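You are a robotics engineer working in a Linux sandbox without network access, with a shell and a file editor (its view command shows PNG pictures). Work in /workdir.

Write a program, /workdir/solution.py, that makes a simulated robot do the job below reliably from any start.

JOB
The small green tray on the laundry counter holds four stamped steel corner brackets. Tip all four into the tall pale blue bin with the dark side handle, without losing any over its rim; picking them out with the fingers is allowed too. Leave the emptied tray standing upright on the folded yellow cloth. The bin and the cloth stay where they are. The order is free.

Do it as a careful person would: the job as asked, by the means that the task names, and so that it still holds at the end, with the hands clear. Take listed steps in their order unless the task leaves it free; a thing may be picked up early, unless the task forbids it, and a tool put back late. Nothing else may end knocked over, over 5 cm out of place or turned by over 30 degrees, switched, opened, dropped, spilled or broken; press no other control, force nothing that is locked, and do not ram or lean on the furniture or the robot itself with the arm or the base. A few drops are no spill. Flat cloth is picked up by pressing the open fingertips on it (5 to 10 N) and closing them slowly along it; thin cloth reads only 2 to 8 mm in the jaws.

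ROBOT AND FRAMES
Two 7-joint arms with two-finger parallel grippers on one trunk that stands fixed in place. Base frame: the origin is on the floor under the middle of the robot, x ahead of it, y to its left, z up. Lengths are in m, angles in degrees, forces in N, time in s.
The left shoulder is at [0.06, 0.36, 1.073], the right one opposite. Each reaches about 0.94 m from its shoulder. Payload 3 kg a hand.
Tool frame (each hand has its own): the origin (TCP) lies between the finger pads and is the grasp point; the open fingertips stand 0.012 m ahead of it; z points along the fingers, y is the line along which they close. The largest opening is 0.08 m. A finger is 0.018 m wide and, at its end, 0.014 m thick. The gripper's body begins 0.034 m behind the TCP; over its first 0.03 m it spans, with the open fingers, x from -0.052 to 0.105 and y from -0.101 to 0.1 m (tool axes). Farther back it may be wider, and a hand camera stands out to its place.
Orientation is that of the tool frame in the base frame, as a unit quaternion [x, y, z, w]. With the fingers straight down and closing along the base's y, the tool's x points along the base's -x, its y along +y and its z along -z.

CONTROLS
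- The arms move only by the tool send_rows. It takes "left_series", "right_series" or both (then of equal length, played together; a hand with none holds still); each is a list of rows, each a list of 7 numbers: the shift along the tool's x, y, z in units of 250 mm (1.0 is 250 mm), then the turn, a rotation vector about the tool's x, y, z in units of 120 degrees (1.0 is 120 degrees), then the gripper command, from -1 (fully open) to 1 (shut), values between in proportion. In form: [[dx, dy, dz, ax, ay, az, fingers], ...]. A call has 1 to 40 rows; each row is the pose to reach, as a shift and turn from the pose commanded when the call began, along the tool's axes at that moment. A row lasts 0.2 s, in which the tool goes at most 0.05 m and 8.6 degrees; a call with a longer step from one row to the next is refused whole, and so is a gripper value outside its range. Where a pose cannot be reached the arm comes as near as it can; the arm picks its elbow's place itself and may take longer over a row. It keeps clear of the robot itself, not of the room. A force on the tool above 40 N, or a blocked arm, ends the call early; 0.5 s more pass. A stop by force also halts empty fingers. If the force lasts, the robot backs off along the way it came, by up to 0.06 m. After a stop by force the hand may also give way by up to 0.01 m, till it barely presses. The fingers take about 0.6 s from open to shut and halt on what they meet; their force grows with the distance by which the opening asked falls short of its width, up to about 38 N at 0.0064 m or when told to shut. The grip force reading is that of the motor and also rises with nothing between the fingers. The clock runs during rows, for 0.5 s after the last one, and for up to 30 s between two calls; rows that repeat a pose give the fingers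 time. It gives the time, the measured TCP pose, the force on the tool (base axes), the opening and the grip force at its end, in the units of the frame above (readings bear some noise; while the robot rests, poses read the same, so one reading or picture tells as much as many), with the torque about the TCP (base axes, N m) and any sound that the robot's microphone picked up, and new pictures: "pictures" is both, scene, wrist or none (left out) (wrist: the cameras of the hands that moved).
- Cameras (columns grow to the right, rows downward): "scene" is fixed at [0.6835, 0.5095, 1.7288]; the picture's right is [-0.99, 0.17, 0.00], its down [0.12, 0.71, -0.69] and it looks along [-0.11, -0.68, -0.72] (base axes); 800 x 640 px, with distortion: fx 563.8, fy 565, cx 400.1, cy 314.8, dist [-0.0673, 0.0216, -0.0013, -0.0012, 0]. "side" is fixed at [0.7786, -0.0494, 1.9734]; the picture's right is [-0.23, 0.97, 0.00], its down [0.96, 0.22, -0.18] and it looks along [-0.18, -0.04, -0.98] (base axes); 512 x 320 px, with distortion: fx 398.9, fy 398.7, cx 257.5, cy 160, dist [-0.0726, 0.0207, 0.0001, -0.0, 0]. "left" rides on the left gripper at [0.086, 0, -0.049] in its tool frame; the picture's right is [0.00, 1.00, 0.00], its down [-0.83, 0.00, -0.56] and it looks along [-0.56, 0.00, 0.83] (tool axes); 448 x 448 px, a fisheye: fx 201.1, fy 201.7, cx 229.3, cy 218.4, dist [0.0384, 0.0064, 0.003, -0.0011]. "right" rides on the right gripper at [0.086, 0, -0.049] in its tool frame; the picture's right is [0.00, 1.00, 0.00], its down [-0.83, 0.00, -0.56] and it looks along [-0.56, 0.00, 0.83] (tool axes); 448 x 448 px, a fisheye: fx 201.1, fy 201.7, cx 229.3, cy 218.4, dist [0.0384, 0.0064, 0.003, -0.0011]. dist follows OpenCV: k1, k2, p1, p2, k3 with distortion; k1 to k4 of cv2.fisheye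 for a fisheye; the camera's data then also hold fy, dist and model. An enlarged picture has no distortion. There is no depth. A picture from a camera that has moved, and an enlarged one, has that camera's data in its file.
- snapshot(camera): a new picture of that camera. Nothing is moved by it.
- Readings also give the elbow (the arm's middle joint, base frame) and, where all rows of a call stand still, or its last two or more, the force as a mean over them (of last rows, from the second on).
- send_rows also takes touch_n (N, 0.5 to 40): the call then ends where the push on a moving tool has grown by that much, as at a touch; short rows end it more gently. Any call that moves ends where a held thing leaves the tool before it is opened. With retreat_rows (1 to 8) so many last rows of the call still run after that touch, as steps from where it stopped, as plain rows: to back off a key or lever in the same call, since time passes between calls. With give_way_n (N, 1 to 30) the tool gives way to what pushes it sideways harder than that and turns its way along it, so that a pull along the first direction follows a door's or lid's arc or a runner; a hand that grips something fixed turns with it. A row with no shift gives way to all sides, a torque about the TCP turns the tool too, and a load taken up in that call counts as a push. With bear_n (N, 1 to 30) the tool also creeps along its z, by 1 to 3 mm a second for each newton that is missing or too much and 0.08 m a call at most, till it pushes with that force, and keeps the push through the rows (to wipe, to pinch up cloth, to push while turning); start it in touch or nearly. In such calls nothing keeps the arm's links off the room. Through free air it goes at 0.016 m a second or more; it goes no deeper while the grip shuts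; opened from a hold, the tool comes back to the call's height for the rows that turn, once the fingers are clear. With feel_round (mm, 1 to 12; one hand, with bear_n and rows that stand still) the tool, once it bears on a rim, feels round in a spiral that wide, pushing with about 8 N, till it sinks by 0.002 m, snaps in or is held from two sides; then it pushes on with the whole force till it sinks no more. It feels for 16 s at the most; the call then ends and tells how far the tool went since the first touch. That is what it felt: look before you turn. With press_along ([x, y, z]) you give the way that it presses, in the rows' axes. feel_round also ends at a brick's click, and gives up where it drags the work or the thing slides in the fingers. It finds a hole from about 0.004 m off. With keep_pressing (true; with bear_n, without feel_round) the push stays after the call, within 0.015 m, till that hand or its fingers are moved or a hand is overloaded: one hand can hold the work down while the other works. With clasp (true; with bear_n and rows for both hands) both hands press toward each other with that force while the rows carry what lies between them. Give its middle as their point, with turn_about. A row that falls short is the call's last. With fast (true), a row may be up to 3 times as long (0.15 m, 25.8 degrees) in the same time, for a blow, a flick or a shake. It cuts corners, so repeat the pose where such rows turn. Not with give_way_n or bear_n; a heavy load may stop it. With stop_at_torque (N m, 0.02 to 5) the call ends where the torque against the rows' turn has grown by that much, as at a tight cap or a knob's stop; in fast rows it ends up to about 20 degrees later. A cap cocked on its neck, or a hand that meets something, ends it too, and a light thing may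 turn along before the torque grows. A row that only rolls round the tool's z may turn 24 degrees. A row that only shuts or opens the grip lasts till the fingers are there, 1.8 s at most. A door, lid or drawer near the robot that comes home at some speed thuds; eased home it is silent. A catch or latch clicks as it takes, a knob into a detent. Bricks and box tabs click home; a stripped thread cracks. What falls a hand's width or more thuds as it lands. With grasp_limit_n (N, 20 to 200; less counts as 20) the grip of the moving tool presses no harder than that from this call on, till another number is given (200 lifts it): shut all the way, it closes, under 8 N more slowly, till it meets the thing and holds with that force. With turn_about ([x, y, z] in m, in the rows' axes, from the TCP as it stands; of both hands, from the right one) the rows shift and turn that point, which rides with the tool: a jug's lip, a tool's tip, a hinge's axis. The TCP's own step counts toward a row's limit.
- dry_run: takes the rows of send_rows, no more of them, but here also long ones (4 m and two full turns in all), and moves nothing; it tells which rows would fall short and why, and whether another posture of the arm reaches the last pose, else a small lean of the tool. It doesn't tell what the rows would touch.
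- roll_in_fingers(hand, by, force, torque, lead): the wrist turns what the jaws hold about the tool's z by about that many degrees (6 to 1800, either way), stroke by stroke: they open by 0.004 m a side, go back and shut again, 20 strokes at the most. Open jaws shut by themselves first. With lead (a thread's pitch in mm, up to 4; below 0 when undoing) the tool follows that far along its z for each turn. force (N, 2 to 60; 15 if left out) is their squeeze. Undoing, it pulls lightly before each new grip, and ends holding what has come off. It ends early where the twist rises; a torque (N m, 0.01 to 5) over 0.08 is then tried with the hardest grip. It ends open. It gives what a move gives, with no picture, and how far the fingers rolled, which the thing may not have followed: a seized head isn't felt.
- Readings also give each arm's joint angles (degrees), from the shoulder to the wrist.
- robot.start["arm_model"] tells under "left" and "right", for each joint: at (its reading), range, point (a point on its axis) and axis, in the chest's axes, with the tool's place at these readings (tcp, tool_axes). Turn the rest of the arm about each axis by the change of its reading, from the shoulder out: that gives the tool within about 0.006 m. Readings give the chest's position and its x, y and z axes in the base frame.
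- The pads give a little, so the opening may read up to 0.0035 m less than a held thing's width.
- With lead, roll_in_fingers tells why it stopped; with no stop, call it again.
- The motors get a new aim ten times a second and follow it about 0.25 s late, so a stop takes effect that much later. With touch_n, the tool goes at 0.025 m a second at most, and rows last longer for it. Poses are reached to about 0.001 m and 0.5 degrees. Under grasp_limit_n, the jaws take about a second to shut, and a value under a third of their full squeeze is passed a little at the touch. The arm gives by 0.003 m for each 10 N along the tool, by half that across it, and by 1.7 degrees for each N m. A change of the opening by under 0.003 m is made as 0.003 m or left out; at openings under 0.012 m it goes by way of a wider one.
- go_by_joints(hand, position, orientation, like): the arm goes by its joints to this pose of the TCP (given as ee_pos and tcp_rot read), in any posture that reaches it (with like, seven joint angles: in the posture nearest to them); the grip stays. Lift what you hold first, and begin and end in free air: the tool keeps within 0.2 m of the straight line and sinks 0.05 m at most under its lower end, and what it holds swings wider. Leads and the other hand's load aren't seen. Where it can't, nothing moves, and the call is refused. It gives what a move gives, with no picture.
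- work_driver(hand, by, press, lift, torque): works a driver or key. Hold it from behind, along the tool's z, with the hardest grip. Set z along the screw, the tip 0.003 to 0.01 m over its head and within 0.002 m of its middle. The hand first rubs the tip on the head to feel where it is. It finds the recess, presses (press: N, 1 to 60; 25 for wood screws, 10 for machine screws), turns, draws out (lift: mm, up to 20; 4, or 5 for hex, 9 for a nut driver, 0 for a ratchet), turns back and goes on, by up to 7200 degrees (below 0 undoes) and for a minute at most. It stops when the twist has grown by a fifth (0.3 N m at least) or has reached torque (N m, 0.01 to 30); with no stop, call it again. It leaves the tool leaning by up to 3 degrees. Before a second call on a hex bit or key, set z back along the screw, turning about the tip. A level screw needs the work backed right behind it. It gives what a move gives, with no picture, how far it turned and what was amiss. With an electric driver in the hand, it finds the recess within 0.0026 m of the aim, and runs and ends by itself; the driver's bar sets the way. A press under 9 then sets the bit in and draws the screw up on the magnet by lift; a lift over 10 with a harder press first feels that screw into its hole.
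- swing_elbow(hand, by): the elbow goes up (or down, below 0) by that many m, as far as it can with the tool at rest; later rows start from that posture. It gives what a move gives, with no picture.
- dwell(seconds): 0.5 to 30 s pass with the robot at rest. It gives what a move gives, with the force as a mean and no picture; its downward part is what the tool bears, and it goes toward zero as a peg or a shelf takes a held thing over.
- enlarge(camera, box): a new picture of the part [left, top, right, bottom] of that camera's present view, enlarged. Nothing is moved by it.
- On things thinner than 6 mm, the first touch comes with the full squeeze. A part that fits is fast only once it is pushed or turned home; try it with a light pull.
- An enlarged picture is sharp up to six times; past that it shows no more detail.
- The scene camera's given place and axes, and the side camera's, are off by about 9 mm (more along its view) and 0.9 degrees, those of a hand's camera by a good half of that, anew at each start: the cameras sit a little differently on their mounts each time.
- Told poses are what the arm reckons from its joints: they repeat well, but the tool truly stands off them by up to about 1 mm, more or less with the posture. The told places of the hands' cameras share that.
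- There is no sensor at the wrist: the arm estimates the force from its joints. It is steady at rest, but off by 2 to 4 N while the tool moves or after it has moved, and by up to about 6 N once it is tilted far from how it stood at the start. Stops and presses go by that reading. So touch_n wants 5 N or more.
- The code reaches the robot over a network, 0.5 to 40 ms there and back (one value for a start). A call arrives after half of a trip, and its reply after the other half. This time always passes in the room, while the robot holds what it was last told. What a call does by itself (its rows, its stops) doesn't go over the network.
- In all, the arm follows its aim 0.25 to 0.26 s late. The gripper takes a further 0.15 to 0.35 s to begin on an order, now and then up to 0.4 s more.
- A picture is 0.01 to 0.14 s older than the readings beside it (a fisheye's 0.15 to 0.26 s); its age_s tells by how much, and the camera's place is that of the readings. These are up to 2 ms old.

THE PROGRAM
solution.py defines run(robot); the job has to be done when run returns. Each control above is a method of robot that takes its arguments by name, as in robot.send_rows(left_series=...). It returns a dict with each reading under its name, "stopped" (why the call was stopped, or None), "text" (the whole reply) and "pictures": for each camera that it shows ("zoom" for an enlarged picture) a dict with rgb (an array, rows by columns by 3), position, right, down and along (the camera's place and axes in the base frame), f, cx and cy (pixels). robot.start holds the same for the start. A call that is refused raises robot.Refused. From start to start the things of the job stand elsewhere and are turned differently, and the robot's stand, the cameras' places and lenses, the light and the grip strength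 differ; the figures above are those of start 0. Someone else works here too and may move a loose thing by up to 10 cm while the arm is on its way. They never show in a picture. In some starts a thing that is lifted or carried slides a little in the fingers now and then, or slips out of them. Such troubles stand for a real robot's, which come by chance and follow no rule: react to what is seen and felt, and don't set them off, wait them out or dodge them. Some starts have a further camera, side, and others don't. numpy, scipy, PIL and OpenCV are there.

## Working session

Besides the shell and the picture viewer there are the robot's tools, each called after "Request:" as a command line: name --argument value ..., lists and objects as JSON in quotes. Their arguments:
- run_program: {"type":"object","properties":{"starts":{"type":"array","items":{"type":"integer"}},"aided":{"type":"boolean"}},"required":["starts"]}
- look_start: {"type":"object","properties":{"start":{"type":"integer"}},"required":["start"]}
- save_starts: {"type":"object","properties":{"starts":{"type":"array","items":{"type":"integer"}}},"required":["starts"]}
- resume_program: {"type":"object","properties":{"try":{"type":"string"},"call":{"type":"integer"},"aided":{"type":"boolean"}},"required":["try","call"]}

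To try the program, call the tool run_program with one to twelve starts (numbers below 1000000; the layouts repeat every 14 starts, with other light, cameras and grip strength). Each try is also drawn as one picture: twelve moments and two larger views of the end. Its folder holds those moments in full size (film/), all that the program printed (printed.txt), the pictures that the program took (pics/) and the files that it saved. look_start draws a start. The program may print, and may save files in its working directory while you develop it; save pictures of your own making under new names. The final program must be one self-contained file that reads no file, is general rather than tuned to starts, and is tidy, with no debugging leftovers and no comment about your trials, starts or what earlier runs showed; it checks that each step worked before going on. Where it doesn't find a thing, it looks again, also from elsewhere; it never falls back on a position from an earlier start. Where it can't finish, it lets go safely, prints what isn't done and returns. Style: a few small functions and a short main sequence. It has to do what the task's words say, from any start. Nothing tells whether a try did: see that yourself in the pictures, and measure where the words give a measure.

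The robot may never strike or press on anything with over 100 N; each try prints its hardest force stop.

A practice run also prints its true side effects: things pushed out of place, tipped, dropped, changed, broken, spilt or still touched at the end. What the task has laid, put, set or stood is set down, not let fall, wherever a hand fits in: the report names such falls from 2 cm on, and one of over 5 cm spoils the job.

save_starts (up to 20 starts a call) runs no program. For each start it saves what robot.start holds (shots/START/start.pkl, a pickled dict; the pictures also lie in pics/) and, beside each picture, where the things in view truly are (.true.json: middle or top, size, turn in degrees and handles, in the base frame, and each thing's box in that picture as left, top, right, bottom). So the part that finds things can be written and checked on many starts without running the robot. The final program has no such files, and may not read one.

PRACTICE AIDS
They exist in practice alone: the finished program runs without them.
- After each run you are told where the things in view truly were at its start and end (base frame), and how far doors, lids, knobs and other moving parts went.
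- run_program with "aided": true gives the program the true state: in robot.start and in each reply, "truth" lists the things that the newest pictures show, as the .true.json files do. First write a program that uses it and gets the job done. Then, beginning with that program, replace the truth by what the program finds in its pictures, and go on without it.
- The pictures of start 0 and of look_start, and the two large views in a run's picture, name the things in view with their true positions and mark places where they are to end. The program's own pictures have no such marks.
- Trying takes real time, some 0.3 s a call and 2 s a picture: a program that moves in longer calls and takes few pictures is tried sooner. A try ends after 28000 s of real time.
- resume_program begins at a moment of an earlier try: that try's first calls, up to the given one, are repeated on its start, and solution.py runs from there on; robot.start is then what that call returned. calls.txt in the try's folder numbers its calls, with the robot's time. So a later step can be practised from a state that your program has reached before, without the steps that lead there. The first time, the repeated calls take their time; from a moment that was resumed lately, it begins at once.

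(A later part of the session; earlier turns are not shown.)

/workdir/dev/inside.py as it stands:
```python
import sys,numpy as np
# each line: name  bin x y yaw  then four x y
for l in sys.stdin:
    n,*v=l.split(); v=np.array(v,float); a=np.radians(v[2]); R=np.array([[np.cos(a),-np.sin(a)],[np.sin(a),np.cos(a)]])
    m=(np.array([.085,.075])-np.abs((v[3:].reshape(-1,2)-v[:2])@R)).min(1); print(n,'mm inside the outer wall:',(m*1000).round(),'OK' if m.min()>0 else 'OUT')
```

View /workdir/dev/looks015.png

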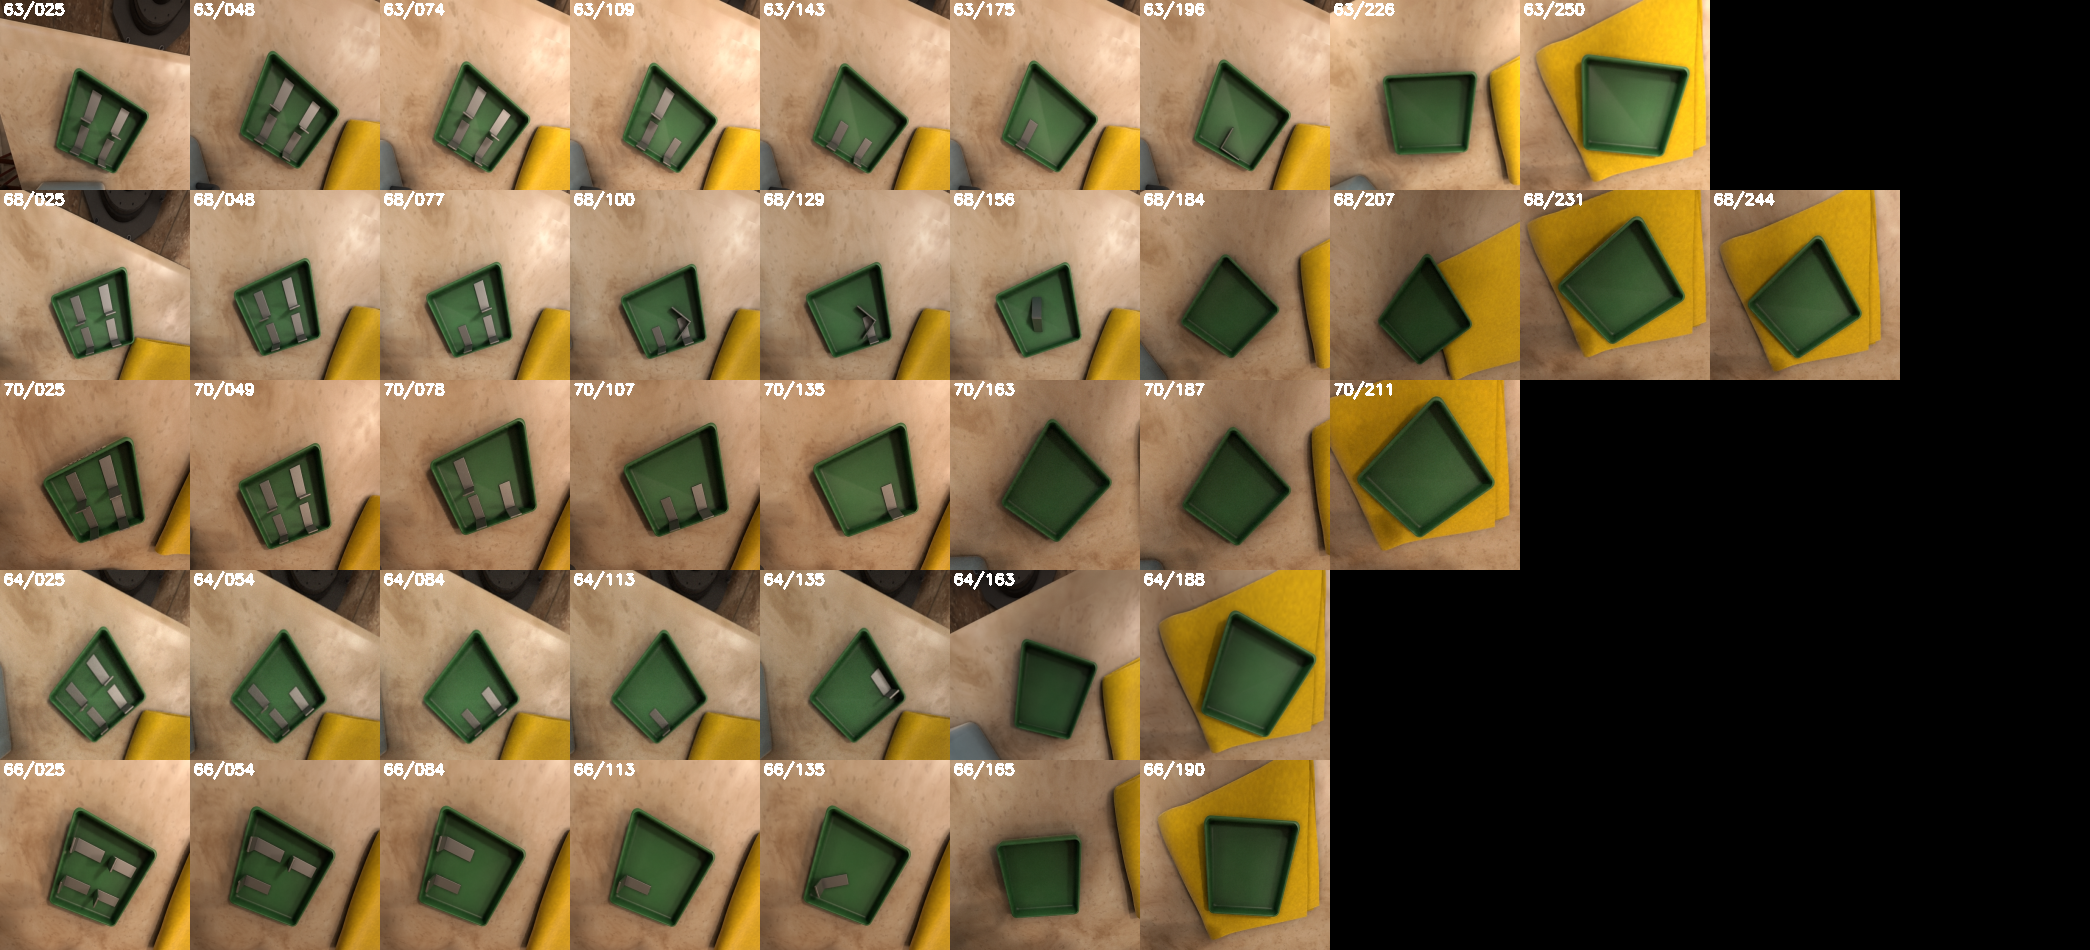

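Request:
run_program --starts '[71,72,73,74,75,76,77,78,79,80,81,82]'

```text
start 71: the program ran to its end; ended at 254 s after 165 calls; force stops 0; side effects: none; picture: runs/016_start71/film.png
truly, at the start (base frame, m): corner bracket middle [0.737, -0.038, 0.944], turned 18.0 degrees; dehumidifier tank top [0.67, -0.28, 0.924], turned -99.0 degrees; corner bracket middle [0.722, 0.01, 0.944], turned 18.0 degrees; corner bracket middle [0.69, -0.053, 0.944], turned 18.0 degrees; corner bracket middle [0.675, -0.005, 0.944], turned 18.0 degrees; ready tray middle [0.706, -0.021, 0.932], turned 108.0 degrees; microfibre cloth middle [0.692, 0.212, 0.931], its own corners [[0.776, 0.321, 0.923], [0.766, 0.325, 0.928], [0.764, 0.324, 0.934], [0.778, 0.302, 0.941]], 28% lying open; first element switch middle [0.818, -0.425, 1.34], turned to 50.0 degrees (shut 0.0, open 50.0); dehumidifier tank middle [0.645, -0.276, 0.995], turned -99.0 degrees; boiler temperature dial middle [0.815, -0.47, 1.455], turned to 90.0 degrees (shut 0.0, open 180.0)
truly, at the end (base frame, m): corner bracket middle [0.692, -0.281, 0.944], turned 0.0 degrees; dehumidifier tank top [0.67, -0.28, 0.924], turned -99.0 degrees; corner bracket middle [0.712, -0.347, 0.944], turned -103.0 degrees; corner bracket middle [0.66, -0.317, 0.932], turned 169.0 degrees; corner bracket middle [0.664, -0.352, 0.944], turned -103.0 degrees; ready tray middle [0.689, 0.208, 0.954], turned 108.0 degrees; microfibre cloth middle [0.692, 0.212, 0.931], its own corners [[0.776, 0.321, 0.923], [0.766, 0.325, 0.928], [0.764, 0.324, 0.934], [0.778, 0.302, 0.941]], 28% lying open; first element switch middle [0.818, -0.425, 1.34], turned to 50.0 degrees (shut 0.0, open 50.0); second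 element switch middle [0.818, -0.495, 1.34], turned to 50.0 degrees (shut 0.0, open 50.0); dehumidifier tank middle [0.646, -0.277, 0.995], turned -99.0 degrees; boiler temperature dial middle [0.815, -0.47, 1.455], turned to 90.0 degrees (shut 0.0, open 180.0); pump speed dial middle [0.807, -0.623, 1.3], turned to 60.0 degrees (shut 0.0, open 120.0)
truly, parts that move: first element switch turns from 0 (shut) to 50 (open) degrees: 50 at the start, 50 to 50 on the way, 50 at the end; boiler temperature dial turns from 0 (shut) to 180 (open) degrees: 90 at the start, 90 to 90 on the way, 90 at the end; second element switch turns from 0 (shut) to 50 (open) degrees: 50 at the start, 50 to 50 on the way, 50 at the end; pump speed dial turns from 0 (shut) to 120 (open) degrees: 60 at the start, 60 to 60 on the way, 60 at the end

start 72: the program ran to its end; ended at 336 s after 220 calls; force stops 0; side effects: none; picture: runs/016_start72/film.png
truly, at the start (base frame, m): corner bracket middle [0.674, 0.004, 0.944], turned -98.0 degrees; dehumidifier tank top [0.763, -0.253, 0.924], turned -98.0 degrees; corner bracket middle [0.724, -0.002, 0.944], turned -98.0 degrees; corner bracket middle [0.68, 0.054, 0.944], turned -98.0 degrees; corner bracket middle [0.73, 0.048, 0.944], turned -97.0 degrees; ready tray middle [0.702, 0.026, 0.932], turned -8.0 degrees; microfibre cloth middle [0.692, 0.212, 0.931], its own corners [[0.776, 0.321, 0.923], [0.766, 0.325, 0.928], [0.764, 0.324, 0.934], [0.778, 0.302, 0.941]], 28% lying open; first element switch middle [0.818, -0.425, 1.34], turned to 50.0 degrees (shut 0.0, open 50.0); second element switch middle [0.818, -0.495, 1.34], turned to 50.0 degrees (shut 0.0, open 50.0); boiler temperature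 dial middle [0.815, -0.47, 1.455], turned to 90.0 degrees (shut 0.0, open 180.0); dehumidifier tank middle [0.739, -0.249, 0.995], turned -98.0 degrees
truly, at the end (base frame, m): corner bracket middle [0.813, -0.262, 0.944], turned 131.0 degrees; dehumidifier tank top [0.763, -0.253, 0.924], turned -98.0 degrees; corner bracket middle [0.736, -0.275, 0.932], turned -177.0 degrees; corner bracket middle [0.797, -0.222, 0.926], turned -9.0 degrees; corner bracket middle [0.801, -0.266, 0.934], turned -133.0 degrees; ready tray middle [0.688, 0.205, 0.954], turned -8.0 degrees; microfibre cloth middle [0.692, 0.212, 0.931], its own corners [[0.776, 0.321, 0.923], [0.766, 0.325, 0.928], [0.764, 0.324, 0.934], [0.778, 0.302, 0.941]], 28% lying open; first element switch middle [0.818, -0.425, 1.34], turned to 50.0 degrees (shut 0.0, open 50.0); second element switch middle [0.818, -0.495, 1.34], turned to 50.0 degrees (shut 0.0, open 50.0); loop shut-off valve middle [0.698, -0.662, 1.494], turned to 90.0 degrees (shut 0.0, open 90.0); boiler temperature dial middle [0.815, -0.47, 1.455], turned to 90.0 degrees (shut 0.0, open 180.0); pump speed dial middle [0.807, -0.623, 1.3], turned to 60.0 degrees (shut 0.0, open 120.0); sewing table breaker middle [0.362, -0.813, 1.487], turned to 50.0 degrees (shut 0.0, open 50.0)
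truly, parts that move: first element switch turns from 0 (shut) to 50 (open) degrees: 50 at the start, 50 to 50 on the way, 50 at the end; second element switch turns from 0 (shut) to 50 (open) degrees: 50 at the start, 50 to 50 on the way, 50 at the end; boiler temperature dial turns from 0 (shut) to 180 (open) degrees: 90 at the start, 90 to 90 on the way, 90 at the end; pump speed dial turns from 0 (shut) to 120 (open) degrees: 60 at the start, 60 to 60 on the way, 60 at the end; boot corner breaker turns from 0 (shut) to 50 (open) degrees: 50 at the start, 50 to 50 on the way, 50 at the end; smoke alarms breaker turns from 0 (shut) to 50 (open) degrees: 50 at the start, 50 to 50 on the way, 50 at the end; sewing table breaker turns from 0 (shut) to 50 (open) degrees: 50 at the start, 50 to 50 on the way, 50 at the end; attic breaker turns from 0 (shut) to 50 (open) degrees: 50 at the start, 50 to 50 on the way, 50 at the end

start 73: the program ran to its end; ended at 298 s after 198 calls; force stops 0; side effects: none; picture: runs/016_start73/film.png
truly, at the start (base frame, m): corner bracket middle [0.583, -0.046, 0.944], turned 91.0 degrees; dehumidifier tank top [0.811, -0.243, 0.924], turned 118.0 degrees; corner bracket middle [0.533, -0.046, 0.944], turned 91.0 degrees; corner bracket middle [0.583, -0.096, 0.944], turned 91.0 degrees; corner bracket middle [0.533, -0.096, 0.944], turned 91.0 degrees; ready tray middle [0.558, -0.071, 0.932], turned -179.0 degrees; microfibre cloth middle [0.692, 0.212, 0.931], its own corners [[0.776, 0.321, 0.923], [0.766, 0.325, 0.928], [0.764, 0.324, 0.934], [0.778, 0.302, 0.941]], 28% lying open; first element switch middle [0.818, -0.425, 1.34], turned to 50.0 degrees (shut 0.0, open 50.0)
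truly, at the end (base frame, m): corner bracket middle [0.832, -0.221, 0.932], turned 102.0 degrees; dehumidifier tank top [0.811, -0.243, 0.924], turned 118.0 degrees; corner bracket middle [0.798, -0.222, 0.944], turned 88.0 degrees; corner bracket middle [0.806, -0.264, 0.944], turned 104.0 degrees; corner bracket middle [0.809, -0.189, 0.944], turned 51.0 degrees; ready tray middle [0.691, 0.208, 0.954], turned -179.0 degrees; microfibre cloth middle [0.692, 0.212, 0.931], its own corners [[0.776, 0.321, 0.923], [0.766, 0.325, 0.928], [0.764, 0.324, 0.934], [0.778, 0.302, 0.941]], 28% lying open; first element switch middle [0.818, -0.425, 1.34], turned to 50.0 degrees (shut 0.0, open 50.0); second element switch middle [0.818, -0.495, 1.34], turned to 50.0 degrees (shut 0.0, open 50.0); boiler temperature dial middle [0.815, -0.47, 1.455], turned to 90.0 degrees (shut 0.0, open 180.0); pump speed dial middle [0.807, -0.623, 1.3], turned to 60.0 degrees (shut 0.0, open 120.0)
truly, parts that move: first element switch turns from 0 (shut) to 50 (open) degrees: 50 at the start, 50 to 50 on the way, 50 at the end; second element switch turns from 0 (shut) to 50 (open) degrees: 50 at the start, 50 to 50 on the way, 50 at the end; boiler temperature dial turns from 0 (shut) to 180 (open) degrees: 90 at the start, 90 to 90 on the way, 90 at the end; pump speed dial turns from 0 (shut) to 120 (open) degrees: 60 at the start, 60 to 60 on the way, 60 at the end

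start 74: the program ran to its end; ended at 255 s after 165 calls; force stops 0; side effects: none; picture: runs/016_start74/film.png
truly, at the start (base frame, m): corner bracket middle [0.593, -0.066, 0.944], turned -133.0 degrees; dehumidifier tank top [0.616, -0.322, 0.924], turned 81.0 degrees; corner bracket middle [0.629, -0.1, 0.944], turned -133.0 degrees; corner bracket middle [0.627, -0.03, 0.944], turned -133.0 degrees; corner bracket middle [0.663, -0.064, 0.944], turned -133.0 degrees; ready tray middle [0.628, -0.065, 0.932], turned -43.0 degrees; microfibre cloth middle [0.692, 0.162, 0.931], its own corners [[0.776, 0.271, 0.923], [0.766, 0.275, 0.928], [0.764, 0.274, 0.934], [0.778, 0.252, 0.941]], 28% lying open; first element switch middle [0.818, -0.475, 1.34], turned to 50.0 degrees (shut 0.0, open 50.0); boiler temperature dial middle [0.815, -0.52, 1.455], turned to 90.0 degrees (shut 0.0, open 180.0); dehumidifier tank middle [0.64, -0.326, 0.995], turned 81.0 degrees; pump speed dial middle [0.807, -0.673, 1.3], turned to 60.0 degrees (shut 0.0, open 120.0)
truly, at the end (base frame, m): corner bracket middle [0.64, -0.31, 0.944], turned -68.0 degrees; dehumidifier tank top [0.616, -0.322, 0.924], turned 81.0 degrees; corner bracket middle [0.561, -0.391, 0.94], turned -140.0 degrees; corner bracket middle [0.599, -0.322, 0.932], turned -81.0 degrees; corner bracket middle [0.595, -0.323, 0.944], turned -179.0 degrees; ready tray middle [0.687, 0.156, 0.954], turned -43.0 degrees; microfibre cloth middle [0.692, 0.162, 0.931], its own corners [[0.776, 0.271, 0.923], [0.766, 0.275, 0.928], [0.764, 0.274, 0.934], [0.778, 0.252, 0.941]], 28% lying open; dehumidifier tank middle [0.64, -0.326, 0.995], turned 81.0 degrees; first element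 switch middle [0.818, -0.475, 1.34], turned to 50.0 degrees (shut 0.0, open 50.0); boiler temperature dial middle [0.815, -0.52, 1.455], turned to 90.0 degrees (shut 0.0, open 180.0)
truly, parts that move: first element switch turns from 0 (shut) to 50 (open) degrees: 50 at the start, 50 to 50 on the way, 50 at the end; boiler temperature dial turns from 0 (shut) to 180 (open) degrees: 90 at the start, 90 to 90 on the way, 90 at the end; pump speed dial turns from 0 (shut) to 120 (open) degrees: 60 at the start, 60 to 60 on the way, 60 at the end

start 75: the program ran to its end; ended at 255 s after 165 calls; force stops 0; side effects: none; picture: runs/016_start75/film.png
truly, at the start (base frame, m): corner bracket middle [0.82, -0.062, 0.944], turned 81.0 degrees; dehumidifier tank top [0.627, -0.269, 0.924], turned 77.0 degrees; corner bracket middle [0.77, -0.054, 0.944], turned 81.0 degrees; corner bracket middle [0.812, -0.112, 0.944], turned 81.0 degrees; corner bracket middle [0.762, -0.104, 0.944], turned 81.0 degrees; ready tray middle [0.791, -0.083, 0.932], turned 171.0 degrees; microfibre cloth middle [0.692, 0.212, 0.931], its own corners [[0.776, 0.321, 0.923], [0.766, 0.325, 0.928], [0.764, 0.324, 0.934], [0.778, 0.302, 0.941]], 28% lying open; first element switch middle [0.818, -0.425, 1.34], turned to 50.0 degrees (shut 0.0, open 50.0); dehumidifier tank middle [0.651, -0.275, 0.995], turned 77.0 degrees
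truly, at the end (base frame, m): corner bracket middle [0.645, -0.212, 0.944], turned -9.0 degrees; dehumidifier tank top [0.627, -0.269, 0.924], turned 77.0 degrees; corner bracket middle [0.604, -0.274, 0.944], turned -5.0 degrees; corner bracket middle [0.68, -0.228, 0.944], turned -8.0 degrees; corner bracket middle [0.646, -0.254, 0.926], turned 143.0 degrees; ready tray middle [0.688, 0.204, 0.954], turned 170.0 degrees; microfibre cloth middle [0.692, 0.212, 0.931], its own corners [[0.776, 0.321, 0.923], [0.766, 0.325, 0.928], [0.764, 0.324, 0.934], [0.778, 0.302, 0.941]], 28% lying open; dehumidifier tank middle [0.651, -0.275, 0.995], turned 77.0 degrees; first element switch middle [0.818, -0.425, 1.34], turned to 50.0 degrees (shut 0.0, open 50.0); second element switch middle [0.818, -0.495, 1.34], turned to 50.0 degrees (shut 0.0, open 50.0); pump speed dial middle [0.807, -0.623, 1.3], turned to 60.0 degrees (shut 0.0, open 120.0)
truly, parts that move: first element switch turns from 0 (shut) to 50 (open) degrees: 50 at the start, 50 to 50 on the way, 50 at the end; second element switch turns from 0 (shut) to 50 (open) degrees: 50 at the start, 50 to 50 on the way, 50 at the end; pump speed dial turns from 0 (shut) to 120 (open) degrees: 60 at the start, 60 to 60 on the way, 60 at the end

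start 76: the program ran to its end; ended at 258 s after 165 calls; force stops 0; side effects: none; picture: runs/016_start76/film.png
truly, at the start (base frame, m): corner bracket middle [0.821, 0.001, 0.944], turned 12.0 degrees; dehumidifier tank top [0.667, -0.254, 0.924], turned 141.0 degrees; corner bracket middle [0.81, 0.05, 0.944], turned 12.0 degrees; corner bracket middle [0.772, -0.009, 0.944], turned 12.0 degrees; corner bracket middle [0.761, 0.04, 0.944], turned 12.0 degrees; ready tray middle [0.791, 0.021, 0.932], turned 102.0 degrees; microfibre cloth middle [0.692, 0.212, 0.931], its own corners [[0.776, 0.321, 0.923], [0.766, 0.325, 0.928], [0.764, 0.324, 0.934], [0.778, 0.302, 0.941]], 28% lying open; dehumidifier tank middle [0.682, -0.235, 0.995], turned 141.0 degrees; first element switch middle [0.818, -0.425, 1.34], turned to 50.0 degrees (shut 0.0, open 50.0)
truly, at the end (base frame, m): corner bracket middle [0.676, -0.256, 0.944], turned 21.0 degrees; dehumidifier tank top [0.667, -0.254, 0.924], turned 141.0 degrees; corner bracket middle [0.708, -0.289, 0.932], turned 152.0 degrees; corner bracket middle [0.711, -0.232, 0.944], turned 19.0 degrees; corner bracket middle [0.685, -0.23, 0.934], turned -29.0 degrees; ready tray middle [0.692, 0.207, 0.954], turned 101.0 degrees; microfibre cloth middle [0.692, 0.212, 0.931], its own corners [[0.776, 0.321, 0.923], [0.766, 0.325, 0.928], [0.764, 0.324, 0.934], [0.778, 0.302, 0.941]], 28% lying open; first element switch middle [0.818, -0.425, 1.34], turned to 50.0 degrees (shut 0.0, open 50.0); dehumidifier tank middle [0.683, -0.235, 0.995], turned 141.0 degrees
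truly, parts that move: first element switch turns from 0 (shut) to 50 (open) degrees: 50 at the start, 50 to 50 on the way, 50 at the end; pump speed dial turns from 0 (shut) to 120 (open) degrees: 60 at the start, 60 to 60 on the way, 60 at the end

start 77: the program ran to its end; ended at 274 s after 182 calls; force stops 0; side effects: none; picture: runs/016_start77/film.png
truly, at the start (base frame, m): corner bracket middle [0.58, -0.199, 0.944], turned 162.0 degrees; dehumidifier tank top [0.79, -0.268, 0.924], turned -172.0 degrees; corner bracket middle [0.564, -0.246, 0.944], turned 162.0 degrees; corner bracket middle [0.627, -0.214, 0.944], turned 162.0 degrees; corner bracket middle [0.612, -0.262, 0.944], turned 162.0 degrees; ready tray middle [0.596, -0.23, 0.932], turned -108.0 degrees; microfibre cloth middle [0.692, 0.162, 0.931], its own corners [[0.776, 0.271, 0.923], [0.766, 0.275, 0.928], [0.764, 0.274, 0.934], [0.778, 0.252, 0.941]], 28% lying open; first element switch middle [0.818, -0.475, 1.34], turned to 50.0 degrees (shut 0.0, open 50.0); second element switch middle [0.818, -0.545, 1.34], turned to 50.0 degrees (shut 0.0, open 50.0); boiler temperature dial middle [0.815, -0.52, 1.455], turned to 90.0 degrees (shut 0.0, open 180.0); pump speed dial middle [0.807, -0.673, 1.3], turned to 60.0 degrees (shut 0.0, open 120.0); dehumidifier tank middle [0.787, -0.244, 0.995], turned -172.0 degrees
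truly, at the end (base frame, m): corner bracket middle [0.837, -0.254, 0.932], turned 82.0 degrees; dehumidifier tank top [0.79, -0.268, 0.924], turned -172.0 degrees; corner bracket middle [0.828, -0.24, 0.926], turned 154.0 degrees; corner bracket middle [0.727, -0.274, 0.926], turned 121.0 degrees; corner bracket middle [0.744, -0.234, 0.944], turned -127.0 degrees; ready tray middle [0.689, 0.155, 0.954], turned -109.0 degrees; microfibre cloth middle [0.692, 0.162, 0.931], its own corners [[0.776, 0.271, 0.923], [0.766, 0.275, 0.928], [0.764, 0.274, 0.934], [0.778, 0.251, 0.941]], 28% lying open; first element switch middle [0.818, -0.475, 1.34], turned to 50.0 degrees (shut 0.0, open 50.0); second element switch middle [0.818, -0.545, 1.34], turned to 50.0 degrees (shut 0.0, open 50.0); boiler temperature dial middle [0.815, -0.52, 1.455], turned to 90.0 degrees (shut 0.0, open 180.0)
truly, parts that move: first element switch turns from 0 (shut) to 50 (open) degrees: 50 at the start, 50 to 50 on the way, 50 at the end; second element switch turns from 0 (shut) to 50 (open) degrees: 50 at the start, 50 to 50 on the way, 50 at the end; boiler temperature dial turns from 0 (shut) to 180 (open) degrees: 90 at the start, 90 to 90 on the way, 90 at the end; pump speed dial turns from 0 (shut) to 120 (open) degrees: 60 at the start, 60 to 60 on the way, 60 at the end

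start 78: the program ran to its end; ended at 227 s after 146 calls; force stops 0; side effects: none; picture: runs/016_start78/film.png
truly, at the start (base frame, m): corner bracket middle [0.576, 0.0, 0.944], turned -121.0 degrees; dehumidifier tank top [0.689, -0.218, 0.924], turned 0.0 degrees; corner bracket middle [0.619, -0.025, 0.944], turned -121.0 degrees; corner bracket middle [0.601, 0.043, 0.944], turned -121.0 degrees; corner bracket middle [0.644, 0.018, 0.944], turned -121.0 degrees; ready tray middle [0.61, 0.009, 0.932], turned -31.0 degrees; microfibre cloth middle [0.692, 0.212, 0.931], its own corners [[0.776, 0.321, 0.923], [0.766, 0.325, 0.928], [0.764, 0.324, 0.934], [0.778, 0.302, 0.941]], 28% lying open; first element switch middle [0.818, -0.425, 1.34], turned to 50.0 degrees (shut 0.0, open 50.0); dehumidifier tank middle [0.689, -0.243, 0.995], turned 0.0 degrees
truly, at the end (base frame, m): corner bracket middle [0.665, -0.22, 0.944], turned 179.0 degrees; dehumidifier tank top [0.688, -0.218, 0.924], turned 0.0 degrees; corner bracket middle [0.66, -0.22, 0.932], turned -89.0 degrees; corner bracket middle [0.64, -0.227, 0.934], turned 52.0 degrees; corner bracket middle [0.641, -0.207, 0.927], turned -30.0 degrees; ready tray middle [0.685, 0.202, 0.954], turned -31.0 degrees; microfibre cloth middle [0.692, 0.212, 0.931], its own corners [[0.776, 0.321, 0.923], [0.766, 0.325, 0.928], [0.764, 0.324, 0.934], [0.778, 0.302, 0.941]], 28% lying open; first element switch middle [0.818, -0.425, 1.34], turned to 50.0 degrees (shut 0.0, open 50.0); main breaker middle [0.318, -0.814, 1.377], turned to 50.0 degrees (shut 0.0, open 50.0); drying rack breaker middle [0.361, -0.814, 1.434], turned to 50.0 degrees (shut 0.0, open 50.0);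 loop shut-off valve middle [0.698, -0.662, 1.494], turned to 90.0 degrees (shut 0.0, open 90.0); boot corner breaker middle [0.361, -0.814, 1.461], turned to 50.0 degrees (shut 0.0, open 50.0); dehumidifier tank middle [0.689, -0.243, 0.995], turned 0.0 degrees
truly, parts that move: first element switch turns from 0 (shut) to 50 (open) degrees: 50 at the start, 50 to 50 on the way, 50 at the end; pump speed dial turns from 0 (shut) to 120 (open) degrees: 60 at the start, 60 to 60 on the way, 60 at the end; loop shut-off valve turns from 0 (shut) to 90 (open) degrees: 90 at the start, 90 to 90 on the way, 90 at the end; main breaker turns from 0 (shut) to 50 (open) degrees: 50 at the start, 50 to 50 on the way, 50 at the end; drying rack breaker turns from 0 (shut) to 50 (open) degrees: 50 at the start, 50 to 50 on the way, 50 at the end; boot corner breaker turns from 0 (shut) to 50 (open) degrees: 50 at the start, 50 to 50 on the way, 50 at the end

start 79: the program ran to its end; ended at 264 s after 171 calls; force stops 0; side effects: none; picture: runs/016_start79/film.png
truly, at the start (base frame, m): corner bracket middle [0.795, -0.071, 0.944], turned 81.0 degrees; dehumidifier tank top [0.582, -0.278, 0.924], turned -175.0 degrees; corner bracket middle [0.745, -0.063, 0.944], turned 81.0 degrees; corner bracket middle [0.787, -0.12, 0.944], turned 81.0 degrees; corner bracket middle [0.737, -0.112, 0.944], turned 81.0 degrees; ready tray middle [0.766, -0.091, 0.932], turned 171.0 degrees; microfibre cloth middle [0.692, 0.162, 0.931], its own corners [[0.776, 0.271, 0.923], [0.766, 0.275, 0.928], [0.764, 0.274, 0.934], [0.778, 0.252, 0.941]], 28% lying open; first element switch middle [0.818, -0.475, 1.34], turned to 50.0 degrees (shut 0.0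, open 50.0); boiler temperature dial middle [0.815, -0.52, 1.455], turned to 90.0 degrees (shut 0.0, open 180.0); second element switch middle [0.818, -0.545, 1.34], turned to 50.0 degrees (shut 0.0, open 50.0); dehumidifier tank middle [0.58, -0.254, 0.995], turned -175.0 degrees
truly, at the end (base frame, m): corner bracket middle [0.578, -0.259, 0.944], turned 89.0 degrees; dehumidifier tank top [0.582, -0.278, 0.924], turned -175.0 degrees; corner bracket middle [0.623, -0.251, 0.932], turned 2.0 degrees; corner bracket middle [0.57, -0.248, 0.927], turned -95.0 degrees; corner bracket middle [0.597, -0.243, 0.945], turned 3.0 degrees; ready tray middle [0.688, 0.154, 0.954], turned 169.0 degrees; microfibre cloth middle [0.692, 0.162, 0.931], its own corners [[0.776, 0.271, 0.923], [0.766, 0.275, 0.928], [0.764, 0.274, 0.934], [0.778, 0.252, 0.941]], 28% lying open; dehumidifier tank middle [0.58, -0.253, 0.995], turned -175.0 degrees; first element switch middle [0.818, -0.475, 1.34], turned to 50.0 degrees (shut 0.0, open 50.0); second element switch middle [0.818, -0.545, 1.34], turned to 50.0 degrees (shut 0.0, open 50.0); boiler temperature dial middle [0.815, -0.52, 1.455], turned to 90.0 degrees (shut 0.0, open 180.0)
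truly, parts that move: first element switch turns from 0 (shut) to 50 (open) degrees: 50 at the start, 50 to 50 on the way, 50 at the end; boiler temperature dial turns from 0 (shut) to 180 (open) degrees: 90 at the start, 90 to 90 on the way, 90 at the end; second element switch turns from 0 (shut) to 50 (open) degrees: 50 at the start, 50 to 50 on the way, 50 at the end

start 80: the program ran to its end; ended at 228 s after 148 calls; force stops 0; side effects: none; picture: runs/016_start80/film.png
truly, at the start (base frame, m): corner bracket middle [0.72, -0.046, 0.944], turned 78.0 degrees; dehumidifier tank top [0.587, -0.304, 0.924], turned -159.0 degrees; corner bracket middle [0.671, -0.035, 0.944], turned 78.0 degrees; corner bracket middle [0.709, -0.095, 0.944], turned 78.0 degrees; corner bracket middle [0.66, -0.084, 0.944], turned 78.0 degrees; ready tray middle [0.69, -0.065, 0.932], turned 168.0 degrees; microfibre cloth middle [0.692, 0.162, 0.931], its own corners [[0.776, 0.271, 0.923], [0.766, 0.275, 0.928], [0.764, 0.274, 0.934], [0.778, 0.252, 0.941]], 28% lying open; first element switch middle [0.818, -0.475, 1.34], turned to 50.0 degrees (shut 0.0, open 50.0); dehumidifier tank middle [0.578, -0.281, 0.995], turned -159.0 degrees; boiler temperature dial middle [0.815, -0.52, 1.455], turned to 90.0 degrees (shut 0.0, open 180.0); second element switch middle [0.818, -0.545, 1.34], turned to 50.0 degrees (shut 0.0, open 50.0)
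truly, at the end (base frame, m): corner bracket middle [0.652, -0.283, 0.944], turned -52.0 degrees; dehumidifier tank top [0.587, -0.304, 0.924], turned -159.0 degrees; corner bracket middle [0.571, -0.329, 0.944], turned -28.0 degrees; corner bracket middle [0.558, -0.282, 0.932], turned -59.0 degrees; corner bracket middle [0.629, -0.326, 0.932], turned -3.0 degrees; ready tray middle [0.687, 0.155, 0.954], turned 169.0 degrees; microfibre cloth middle [0.692, 0.162, 0.931], its own corners [[0.776, 0.271, 0.923], [0.766, 0.275, 0.928], [0.764, 0.274, 0.934], [0.778, 0.252, 0.941]], 28% lying open; dehumidifier tank middle [0.578, -0.281, 0.995], turned -159.0 degrees; first element switch middle [0.818, -0.475, 1.34], turned to 50.0 degrees (shut 0.0, open 50.0); second element switch middle [0.818, -0.545, 1.34], turned to 50.0 degrees (shut 0.0, open 50.0); boiler temperature dial middle [0.815, -0.52, 1.455], turned to 90.0 degrees (shut 0.0, open 180.0)
truly, parts that move: first element switch turns from 0 (shut) to 50 (open) degrees: 50 at the start, 50 to 50 on the way, 50 at the end; boiler temperature dial turns from 0 (shut) to 180 (open) degrees: 90 at the start, 90 to 90 on the way, 90 at the end; second element switch turns from 0 (shut) to 50 (open) degrees: 50 at the start, 50 to 50 on the way, 50 at the end

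start 81: the program ran to its end; ended at 298 s after 197 calls; force stops 0; side effects: none; picture: runs/016_start81/film.png
truly, at the start (base frame, m): corner bracket middle [0.628, -0.037, 0.944], turned 22.0 degrees; dehumidifier tank top [0.797, -0.217, 0.924], turned -177.0 degrees; corner bracket middle [0.609, 0.009, 0.944], turned 22.0 degrees; corner bracket middle [0.581, -0.056, 0.944], turned 22.0 degrees; corner bracket middle [0.562, -0.01, 0.944], turned 22.0 degrees; ready tray middle [0.595, -0.023, 0.932], turned 112.0 degrees; microfibre cloth middle [0.692, 0.212, 0.931], its own corners [[0.776, 0.321, 0.923], [0.766, 0.325, 0.928], [0.764, 0.324, 0.934], [0.778, 0.302, 0.941]], 28% lying open; first element switch middle [0.818, -0.425, 1.34], turned to 50.0 degrees (shut 0.0, open 50.0); second element switch middle [0.818, -0.495, 1.34], turned to 50.0 degrees (shut 0.0, open 50.0); boiler temperature dial middle [0.815, -0.47, 1.455], turned to 90.0 degrees (shut 0.0, open 180.0); pump speed dial middle [0.807, -0.623, 1.3], turned to 60.0 degrees (shut 0.0, open 120.0); dehumidifier tank middle [0.795, -0.193, 0.995], turned -177.0 degrees
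truly, at the end (base frame, m): corner bracket middle [0.839, -0.196, 0.932], turned 1.0 degrees; dehumidifier tank top [0.797, -0.217, 0.924], turned -177.0 degrees; corner bracket middle [0.78, -0.218, 0.944], turned -6.0 degrees; corner bracket middle [0.73, -0.231, 0.944], turned -82.0 degrees; corner bracket middle [0.855, -0.162, 0.944], turned -2.0 degrees; ready tray middle [0.689, 0.207, 0.954], turned 112.0 degrees; microfibre cloth middle [0.692, 0.212, 0.931], its own corners [[0.776, 0.321, 0.923], [0.766, 0.325, 0.928], [0.764, 0.324, 0.934], [0.778, 0.302, 0.941]], 28% lying open; first element switch middle [0.818, -0.425, 1.34], turned to 50.0 degrees (shut 0.0, open 50.0); second element switch middle [0.818, -0.495, 1.34], turned to 50.0 degrees (shut 0.0, open 50.0); boiler temperature dial middle [0.815, -0.47, 1.455], turned to 90.0 degrees (shut 0.0, open 180.0); pump speed dial middle [0.807, -0.623, 1.3], turned to 60.0 degrees (shut 0.0, open 120.0)
truly, parts that move: first element switch turns from 0 (shut) to 50 (open) degrees: 50 at the start, 50 to 50 on the way, 50 at the end; second element switch turns from 0 (shut) to 50 (open) degrees: 50 at the start, 50 to 50 on the way, 50 at the end; boiler temperature dial turns from 0 (shut) to 180 (open) degrees: 90 at the start, 90 to 90 on the way, 90 at the end; pump speed dial turns from 0 (shut) to 120 (open) degrees: 60 at the start, 60 to 60 on the way, 60 at the end

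start 82: the program ran to its end; ended at 325 s after 223 calls; force stops 0; side effects: none; picture: runs/016_start82/film.png
truly, at the start (base frame, m): corner bracket middle [0.565, 0.021, 0.944], turned -146.0 degrees; dehumidifier tank top [0.688, -0.284, 0.924], turned -89.0 degrees; corner bracket middle [0.593, -0.021, 0.944], turned -146.0 degrees; corner bracket middle [0.607, 0.049, 0.944], turned -146.0 degrees; corner bracket middle [0.635, 0.007, 0.944], turned -146.0 degrees; ready tray middle [0.6, 0.014, 0.932], turned -56.0 degrees; microfibre cloth middle [0.692, 0.212, 0.931], its own corners [[0.776, 0.321, 0.923], [0.766, 0.325, 0.928], [0.764, 0.324, 0.934], [0.778, 0.302, 0.941]], 28% lying open; first element switch middle [0.818, -0.425, 1.34], turned to 50.0 degrees (shut 0.0, open 50.0); dehumidifier tank middle [0.663, -0.284, 0.995], turned -89.0 degrees
truly, at the end (base frame, m): corner bracket middle [0.647, -0.287, 0.932], turned 125.0 degrees; dehumidifier tank top [0.688, -0.284, 0.924], turned -89.0 degrees; corner bracket middle [0.653, -0.26, 0.933], turned 114.0 degrees; corner bracket middle [0.637, -0.266, 0.944], turned -73.0 degrees; corner bracket middle [0.688, -0.304, 0.932], turned 180.0 degrees; ready tray middle [0.694, 0.208, 0.954], turned -57.0 degrees; microfibre cloth middle [0.692, 0.212, 0.931], its own corners [[0.776, 0.321, 0.923], [0.766, 0.325, 0.928], [0.764, 0.324, 0.934], [0.778, 0.302, 0.941]], 28% lying open; first element switch middle [0.818, -0.425, 1.34], turned to 50.0 degrees (shut 0.0, open 50.0); dehumidifier tank middle [0.663, -0.284, 0.995], turned -89.0 degrees
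truly, parts that move: first element switch turns from 0 (shut) to 50 (open) degrees: 50 at the start, 50 to 50 on the way, 50 at the end; pump speed dial turns from 0 (shut) to 120 (open) degrees: 60 at the start, 60 to 60 on the way, 60 at the end
```

```bash
cd /workdir; python dev/inside.py <<'E'
71 0.67 -0.28 -99 0.692 -0.281 0.712 -0.347 0.66 -0.317 0.664 -0.352
72 0.763 -0.253 -98 0.813 -0.262 0.736 -0.275 0.797 -0.222 0.801 -0.266
73 0.811 -0.243 118 0.832 -0.221 0.798 -0.222 0.806 -0.264 0.809 -0.189
74 0.616 -0.322 81 0.64 -0.31 0.561 -0.391 0.599 -0.322 0.595 -0.323
75 0.627 -0.269 77 0.645 -0.212 0.604 -0.274 0.68 -0.228 0.646 -0.254
76 0.667 -0.254 141 0.676 -0.256 0.708 -0.289 0.711 -0.232 0.685 -0.23
77 0.79 -0.268 -172 0.837 -0.254 0.828 -0.24 0.727 -0.274 0.744 -0.234
78 0.688 -0.218 0 0.665 -0.22 0.66 -0.22 0.64 -0.227 0.641 -0.207
79 0.582 -0.278 -175 0.578 -0.259 0.623 -0.251 0.57 -0.248 0.597 -0.243
80 0.587 -0.304 -159 0.652 -0.283 0.571 -0.329 0.558 -0.282 0.629 -0.326
81 0.797 -0.217 -177 0.839 -0.196 0.78 -0.218 0.73 -0.231 0.855 -0.162
82 0.688 -0.284 -89 0.647 -0.287 0.653 -0.26 0.637 -0.266 0.688 -0.304
E
cat runs/016_*/printed.txt | head
for d in runs/016_*; do python - $d <<'E'
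import sys,re
L=[l.split() for l in open(sys.argv[1]+'/calls.txt')]
s=''.join({'send_rows':'m','dwell':'','snapshot':'W','enlarge':'C'}.get(l[3],'?') for l in L)
s=s.replace('WmCmCmC',' [look] ')
print(sys.argv[1][-2:],s)
E
done
python - <<'E'
import glob,cv2,numpy as np
rows=[]
for s in (71,72,73,74,79,81,82):
    Z=sorted(glob.glob(f'runs/016_start{s}/pics/*_zoom.png'))[1::3]
    ims=[cv2.putText(cv2.resize(cv2.imread(z),(170,170),interpolation=cv2.INTER_AREA),f'{s}/{z.split("/")[-1][:3]}',(3,14),0,.5,(255,255,255),2) for z in Z]
    ims+=[ims[0]*0]*(11-len(ims)); rows.append(np.hstack(ims))
cv2.imwrite('dev/looks016.png',np.vstack(rows))
E
```

```text
71 mm inside the outer wall: [53. 23. 47. 13.] OK
72 mm inside the outer wall: [24. 51. 46. 36.] OK
73 mm inside the outer wall: [46. 60. 61. 36.] OK
74 mm inside the outer wall: [53.  8. 58. 54.] OK
75 mm inside the outer wall: [25. 54. 33. 60.] OK
76 mm inside the outer wall: [71. 31. 30. 45.] OK
77 mm inside the outer wall: [37. 43. 22. 35.] OK
78 mm inside the outer wall: [62. 57. 37. 38.] OK
79 mm inside the outer wall: [56. 42. 44. 41.] OK
80 mm inside the outer wall: [17. 57. 44. 39.] OK
81 mm inside the outer wall: [42. 68. 17. 23.] OK
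82 mm inside the outer wall: [34. 40. 24. 65.] OK
71 mmWmWmWmW [look] mWmmmmm [look] mWmmmmmWmmm [look] mWmmmmmWmmm [look] mWmmmmmWmmm [look] mWmmmmmWmmmm [look] WmWmmmmmm [look] Wm
72 mmWmWmWmW [look] mWmmmmm [look] mWmmmmmWmmm [look] m [look] mWmmmmm [look] mWmmmmmWmmm [look] m [look] mWmmmmmWmmm [look] m [look] mWmmmmmWmmmm [look] WmWmmmmmm [look] Wm
73 mmWmWmWmW [look] mWmmmmm [look] mWmmmWmmWmmm [look] m [look] mWmmmWmmWmmmWm [look] mWmmmmmWmmm [look] m [look] mWmmmWmmWmmmm [look] WmWmmmmmm [look] Wm
74 mmWmWmWmW [look] mWmmmmmWmmm [look] mWmmmmmWmmm [look] mWmmmmm [look] mWmmmmmWmmm [look] mWmmmmmWmmmm [look] WmWmmmmmm [look] Wm
75 mmWmWmWmW [look] mWmmmmm [look] mWmmmmmWmmm [look] mWmmmmmWmmm [look] mWmmmmmWmmm [look] mWmmmmmWmmmm [look] WmWmmmmmm [look] Wm
76 mmWmWmWmW [look] mWmmmmm [look] mWmmmmmWmmm [look] mWmmmmmWmmm [look] mWmmmmmWmmm [look] mWmmmmmWmmmm [look] WmWmmmmmm [look] Wm
77 mmWmWmWmW [look] mWmmmmm [look] mWmmmWmmWmmmWm [look] mWmmmWmmWmmmWm [look] mWmmmWmmWmmmWm [look] mWmmmWmmWmmmm [look] WmWmmmmmm [look] Wm
78 mmWmWmWmW [look] mWmmmmmWmmm [look] mWmmmmmWmmm [look] mWmmmmmWmmm [look] mWmmmmmWmmmm [look] WmWmmmmmm [look] Wm
79 mmWmWmWmW [look] mWmmmmm [look] mWmmmmmWmmm [look] mWmmmWmmWmmm [look] mWmmmWmmWmmm [look] mWmmmWmmWmmmm [look] WmWmmmmmm [look] Wm
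80 mmWmWmWmW [look] mWmmmmmWmmm [look] mWmmmmmWmmm [look] mWmmmWmmWmmm [look] mWmmmmmWmmmm [look] WmWmmmmmm [look] Wm
81 mmWmWmWmW [look] mWmmmmm [look] mWmmmmmWmmmWm [look] mWmmmmmWmWmmm [look] m [look] mWmmmmmWmmm [look] m [look] mWmmmWmmWmmmm [look] WmWmmmmmm [look] Wm
82 mmWmWmWmW [look] mWmmmmm [look] mWmmmmm [look] mWmmmmmWmmm [look] mWmmmmmWmmm [look] mWmmmmmWmmm [look] mWmmmWmmWmmmm [look] WmWmmmmm [look] WmW [look] WmWmmmmmm [look] Wm
```

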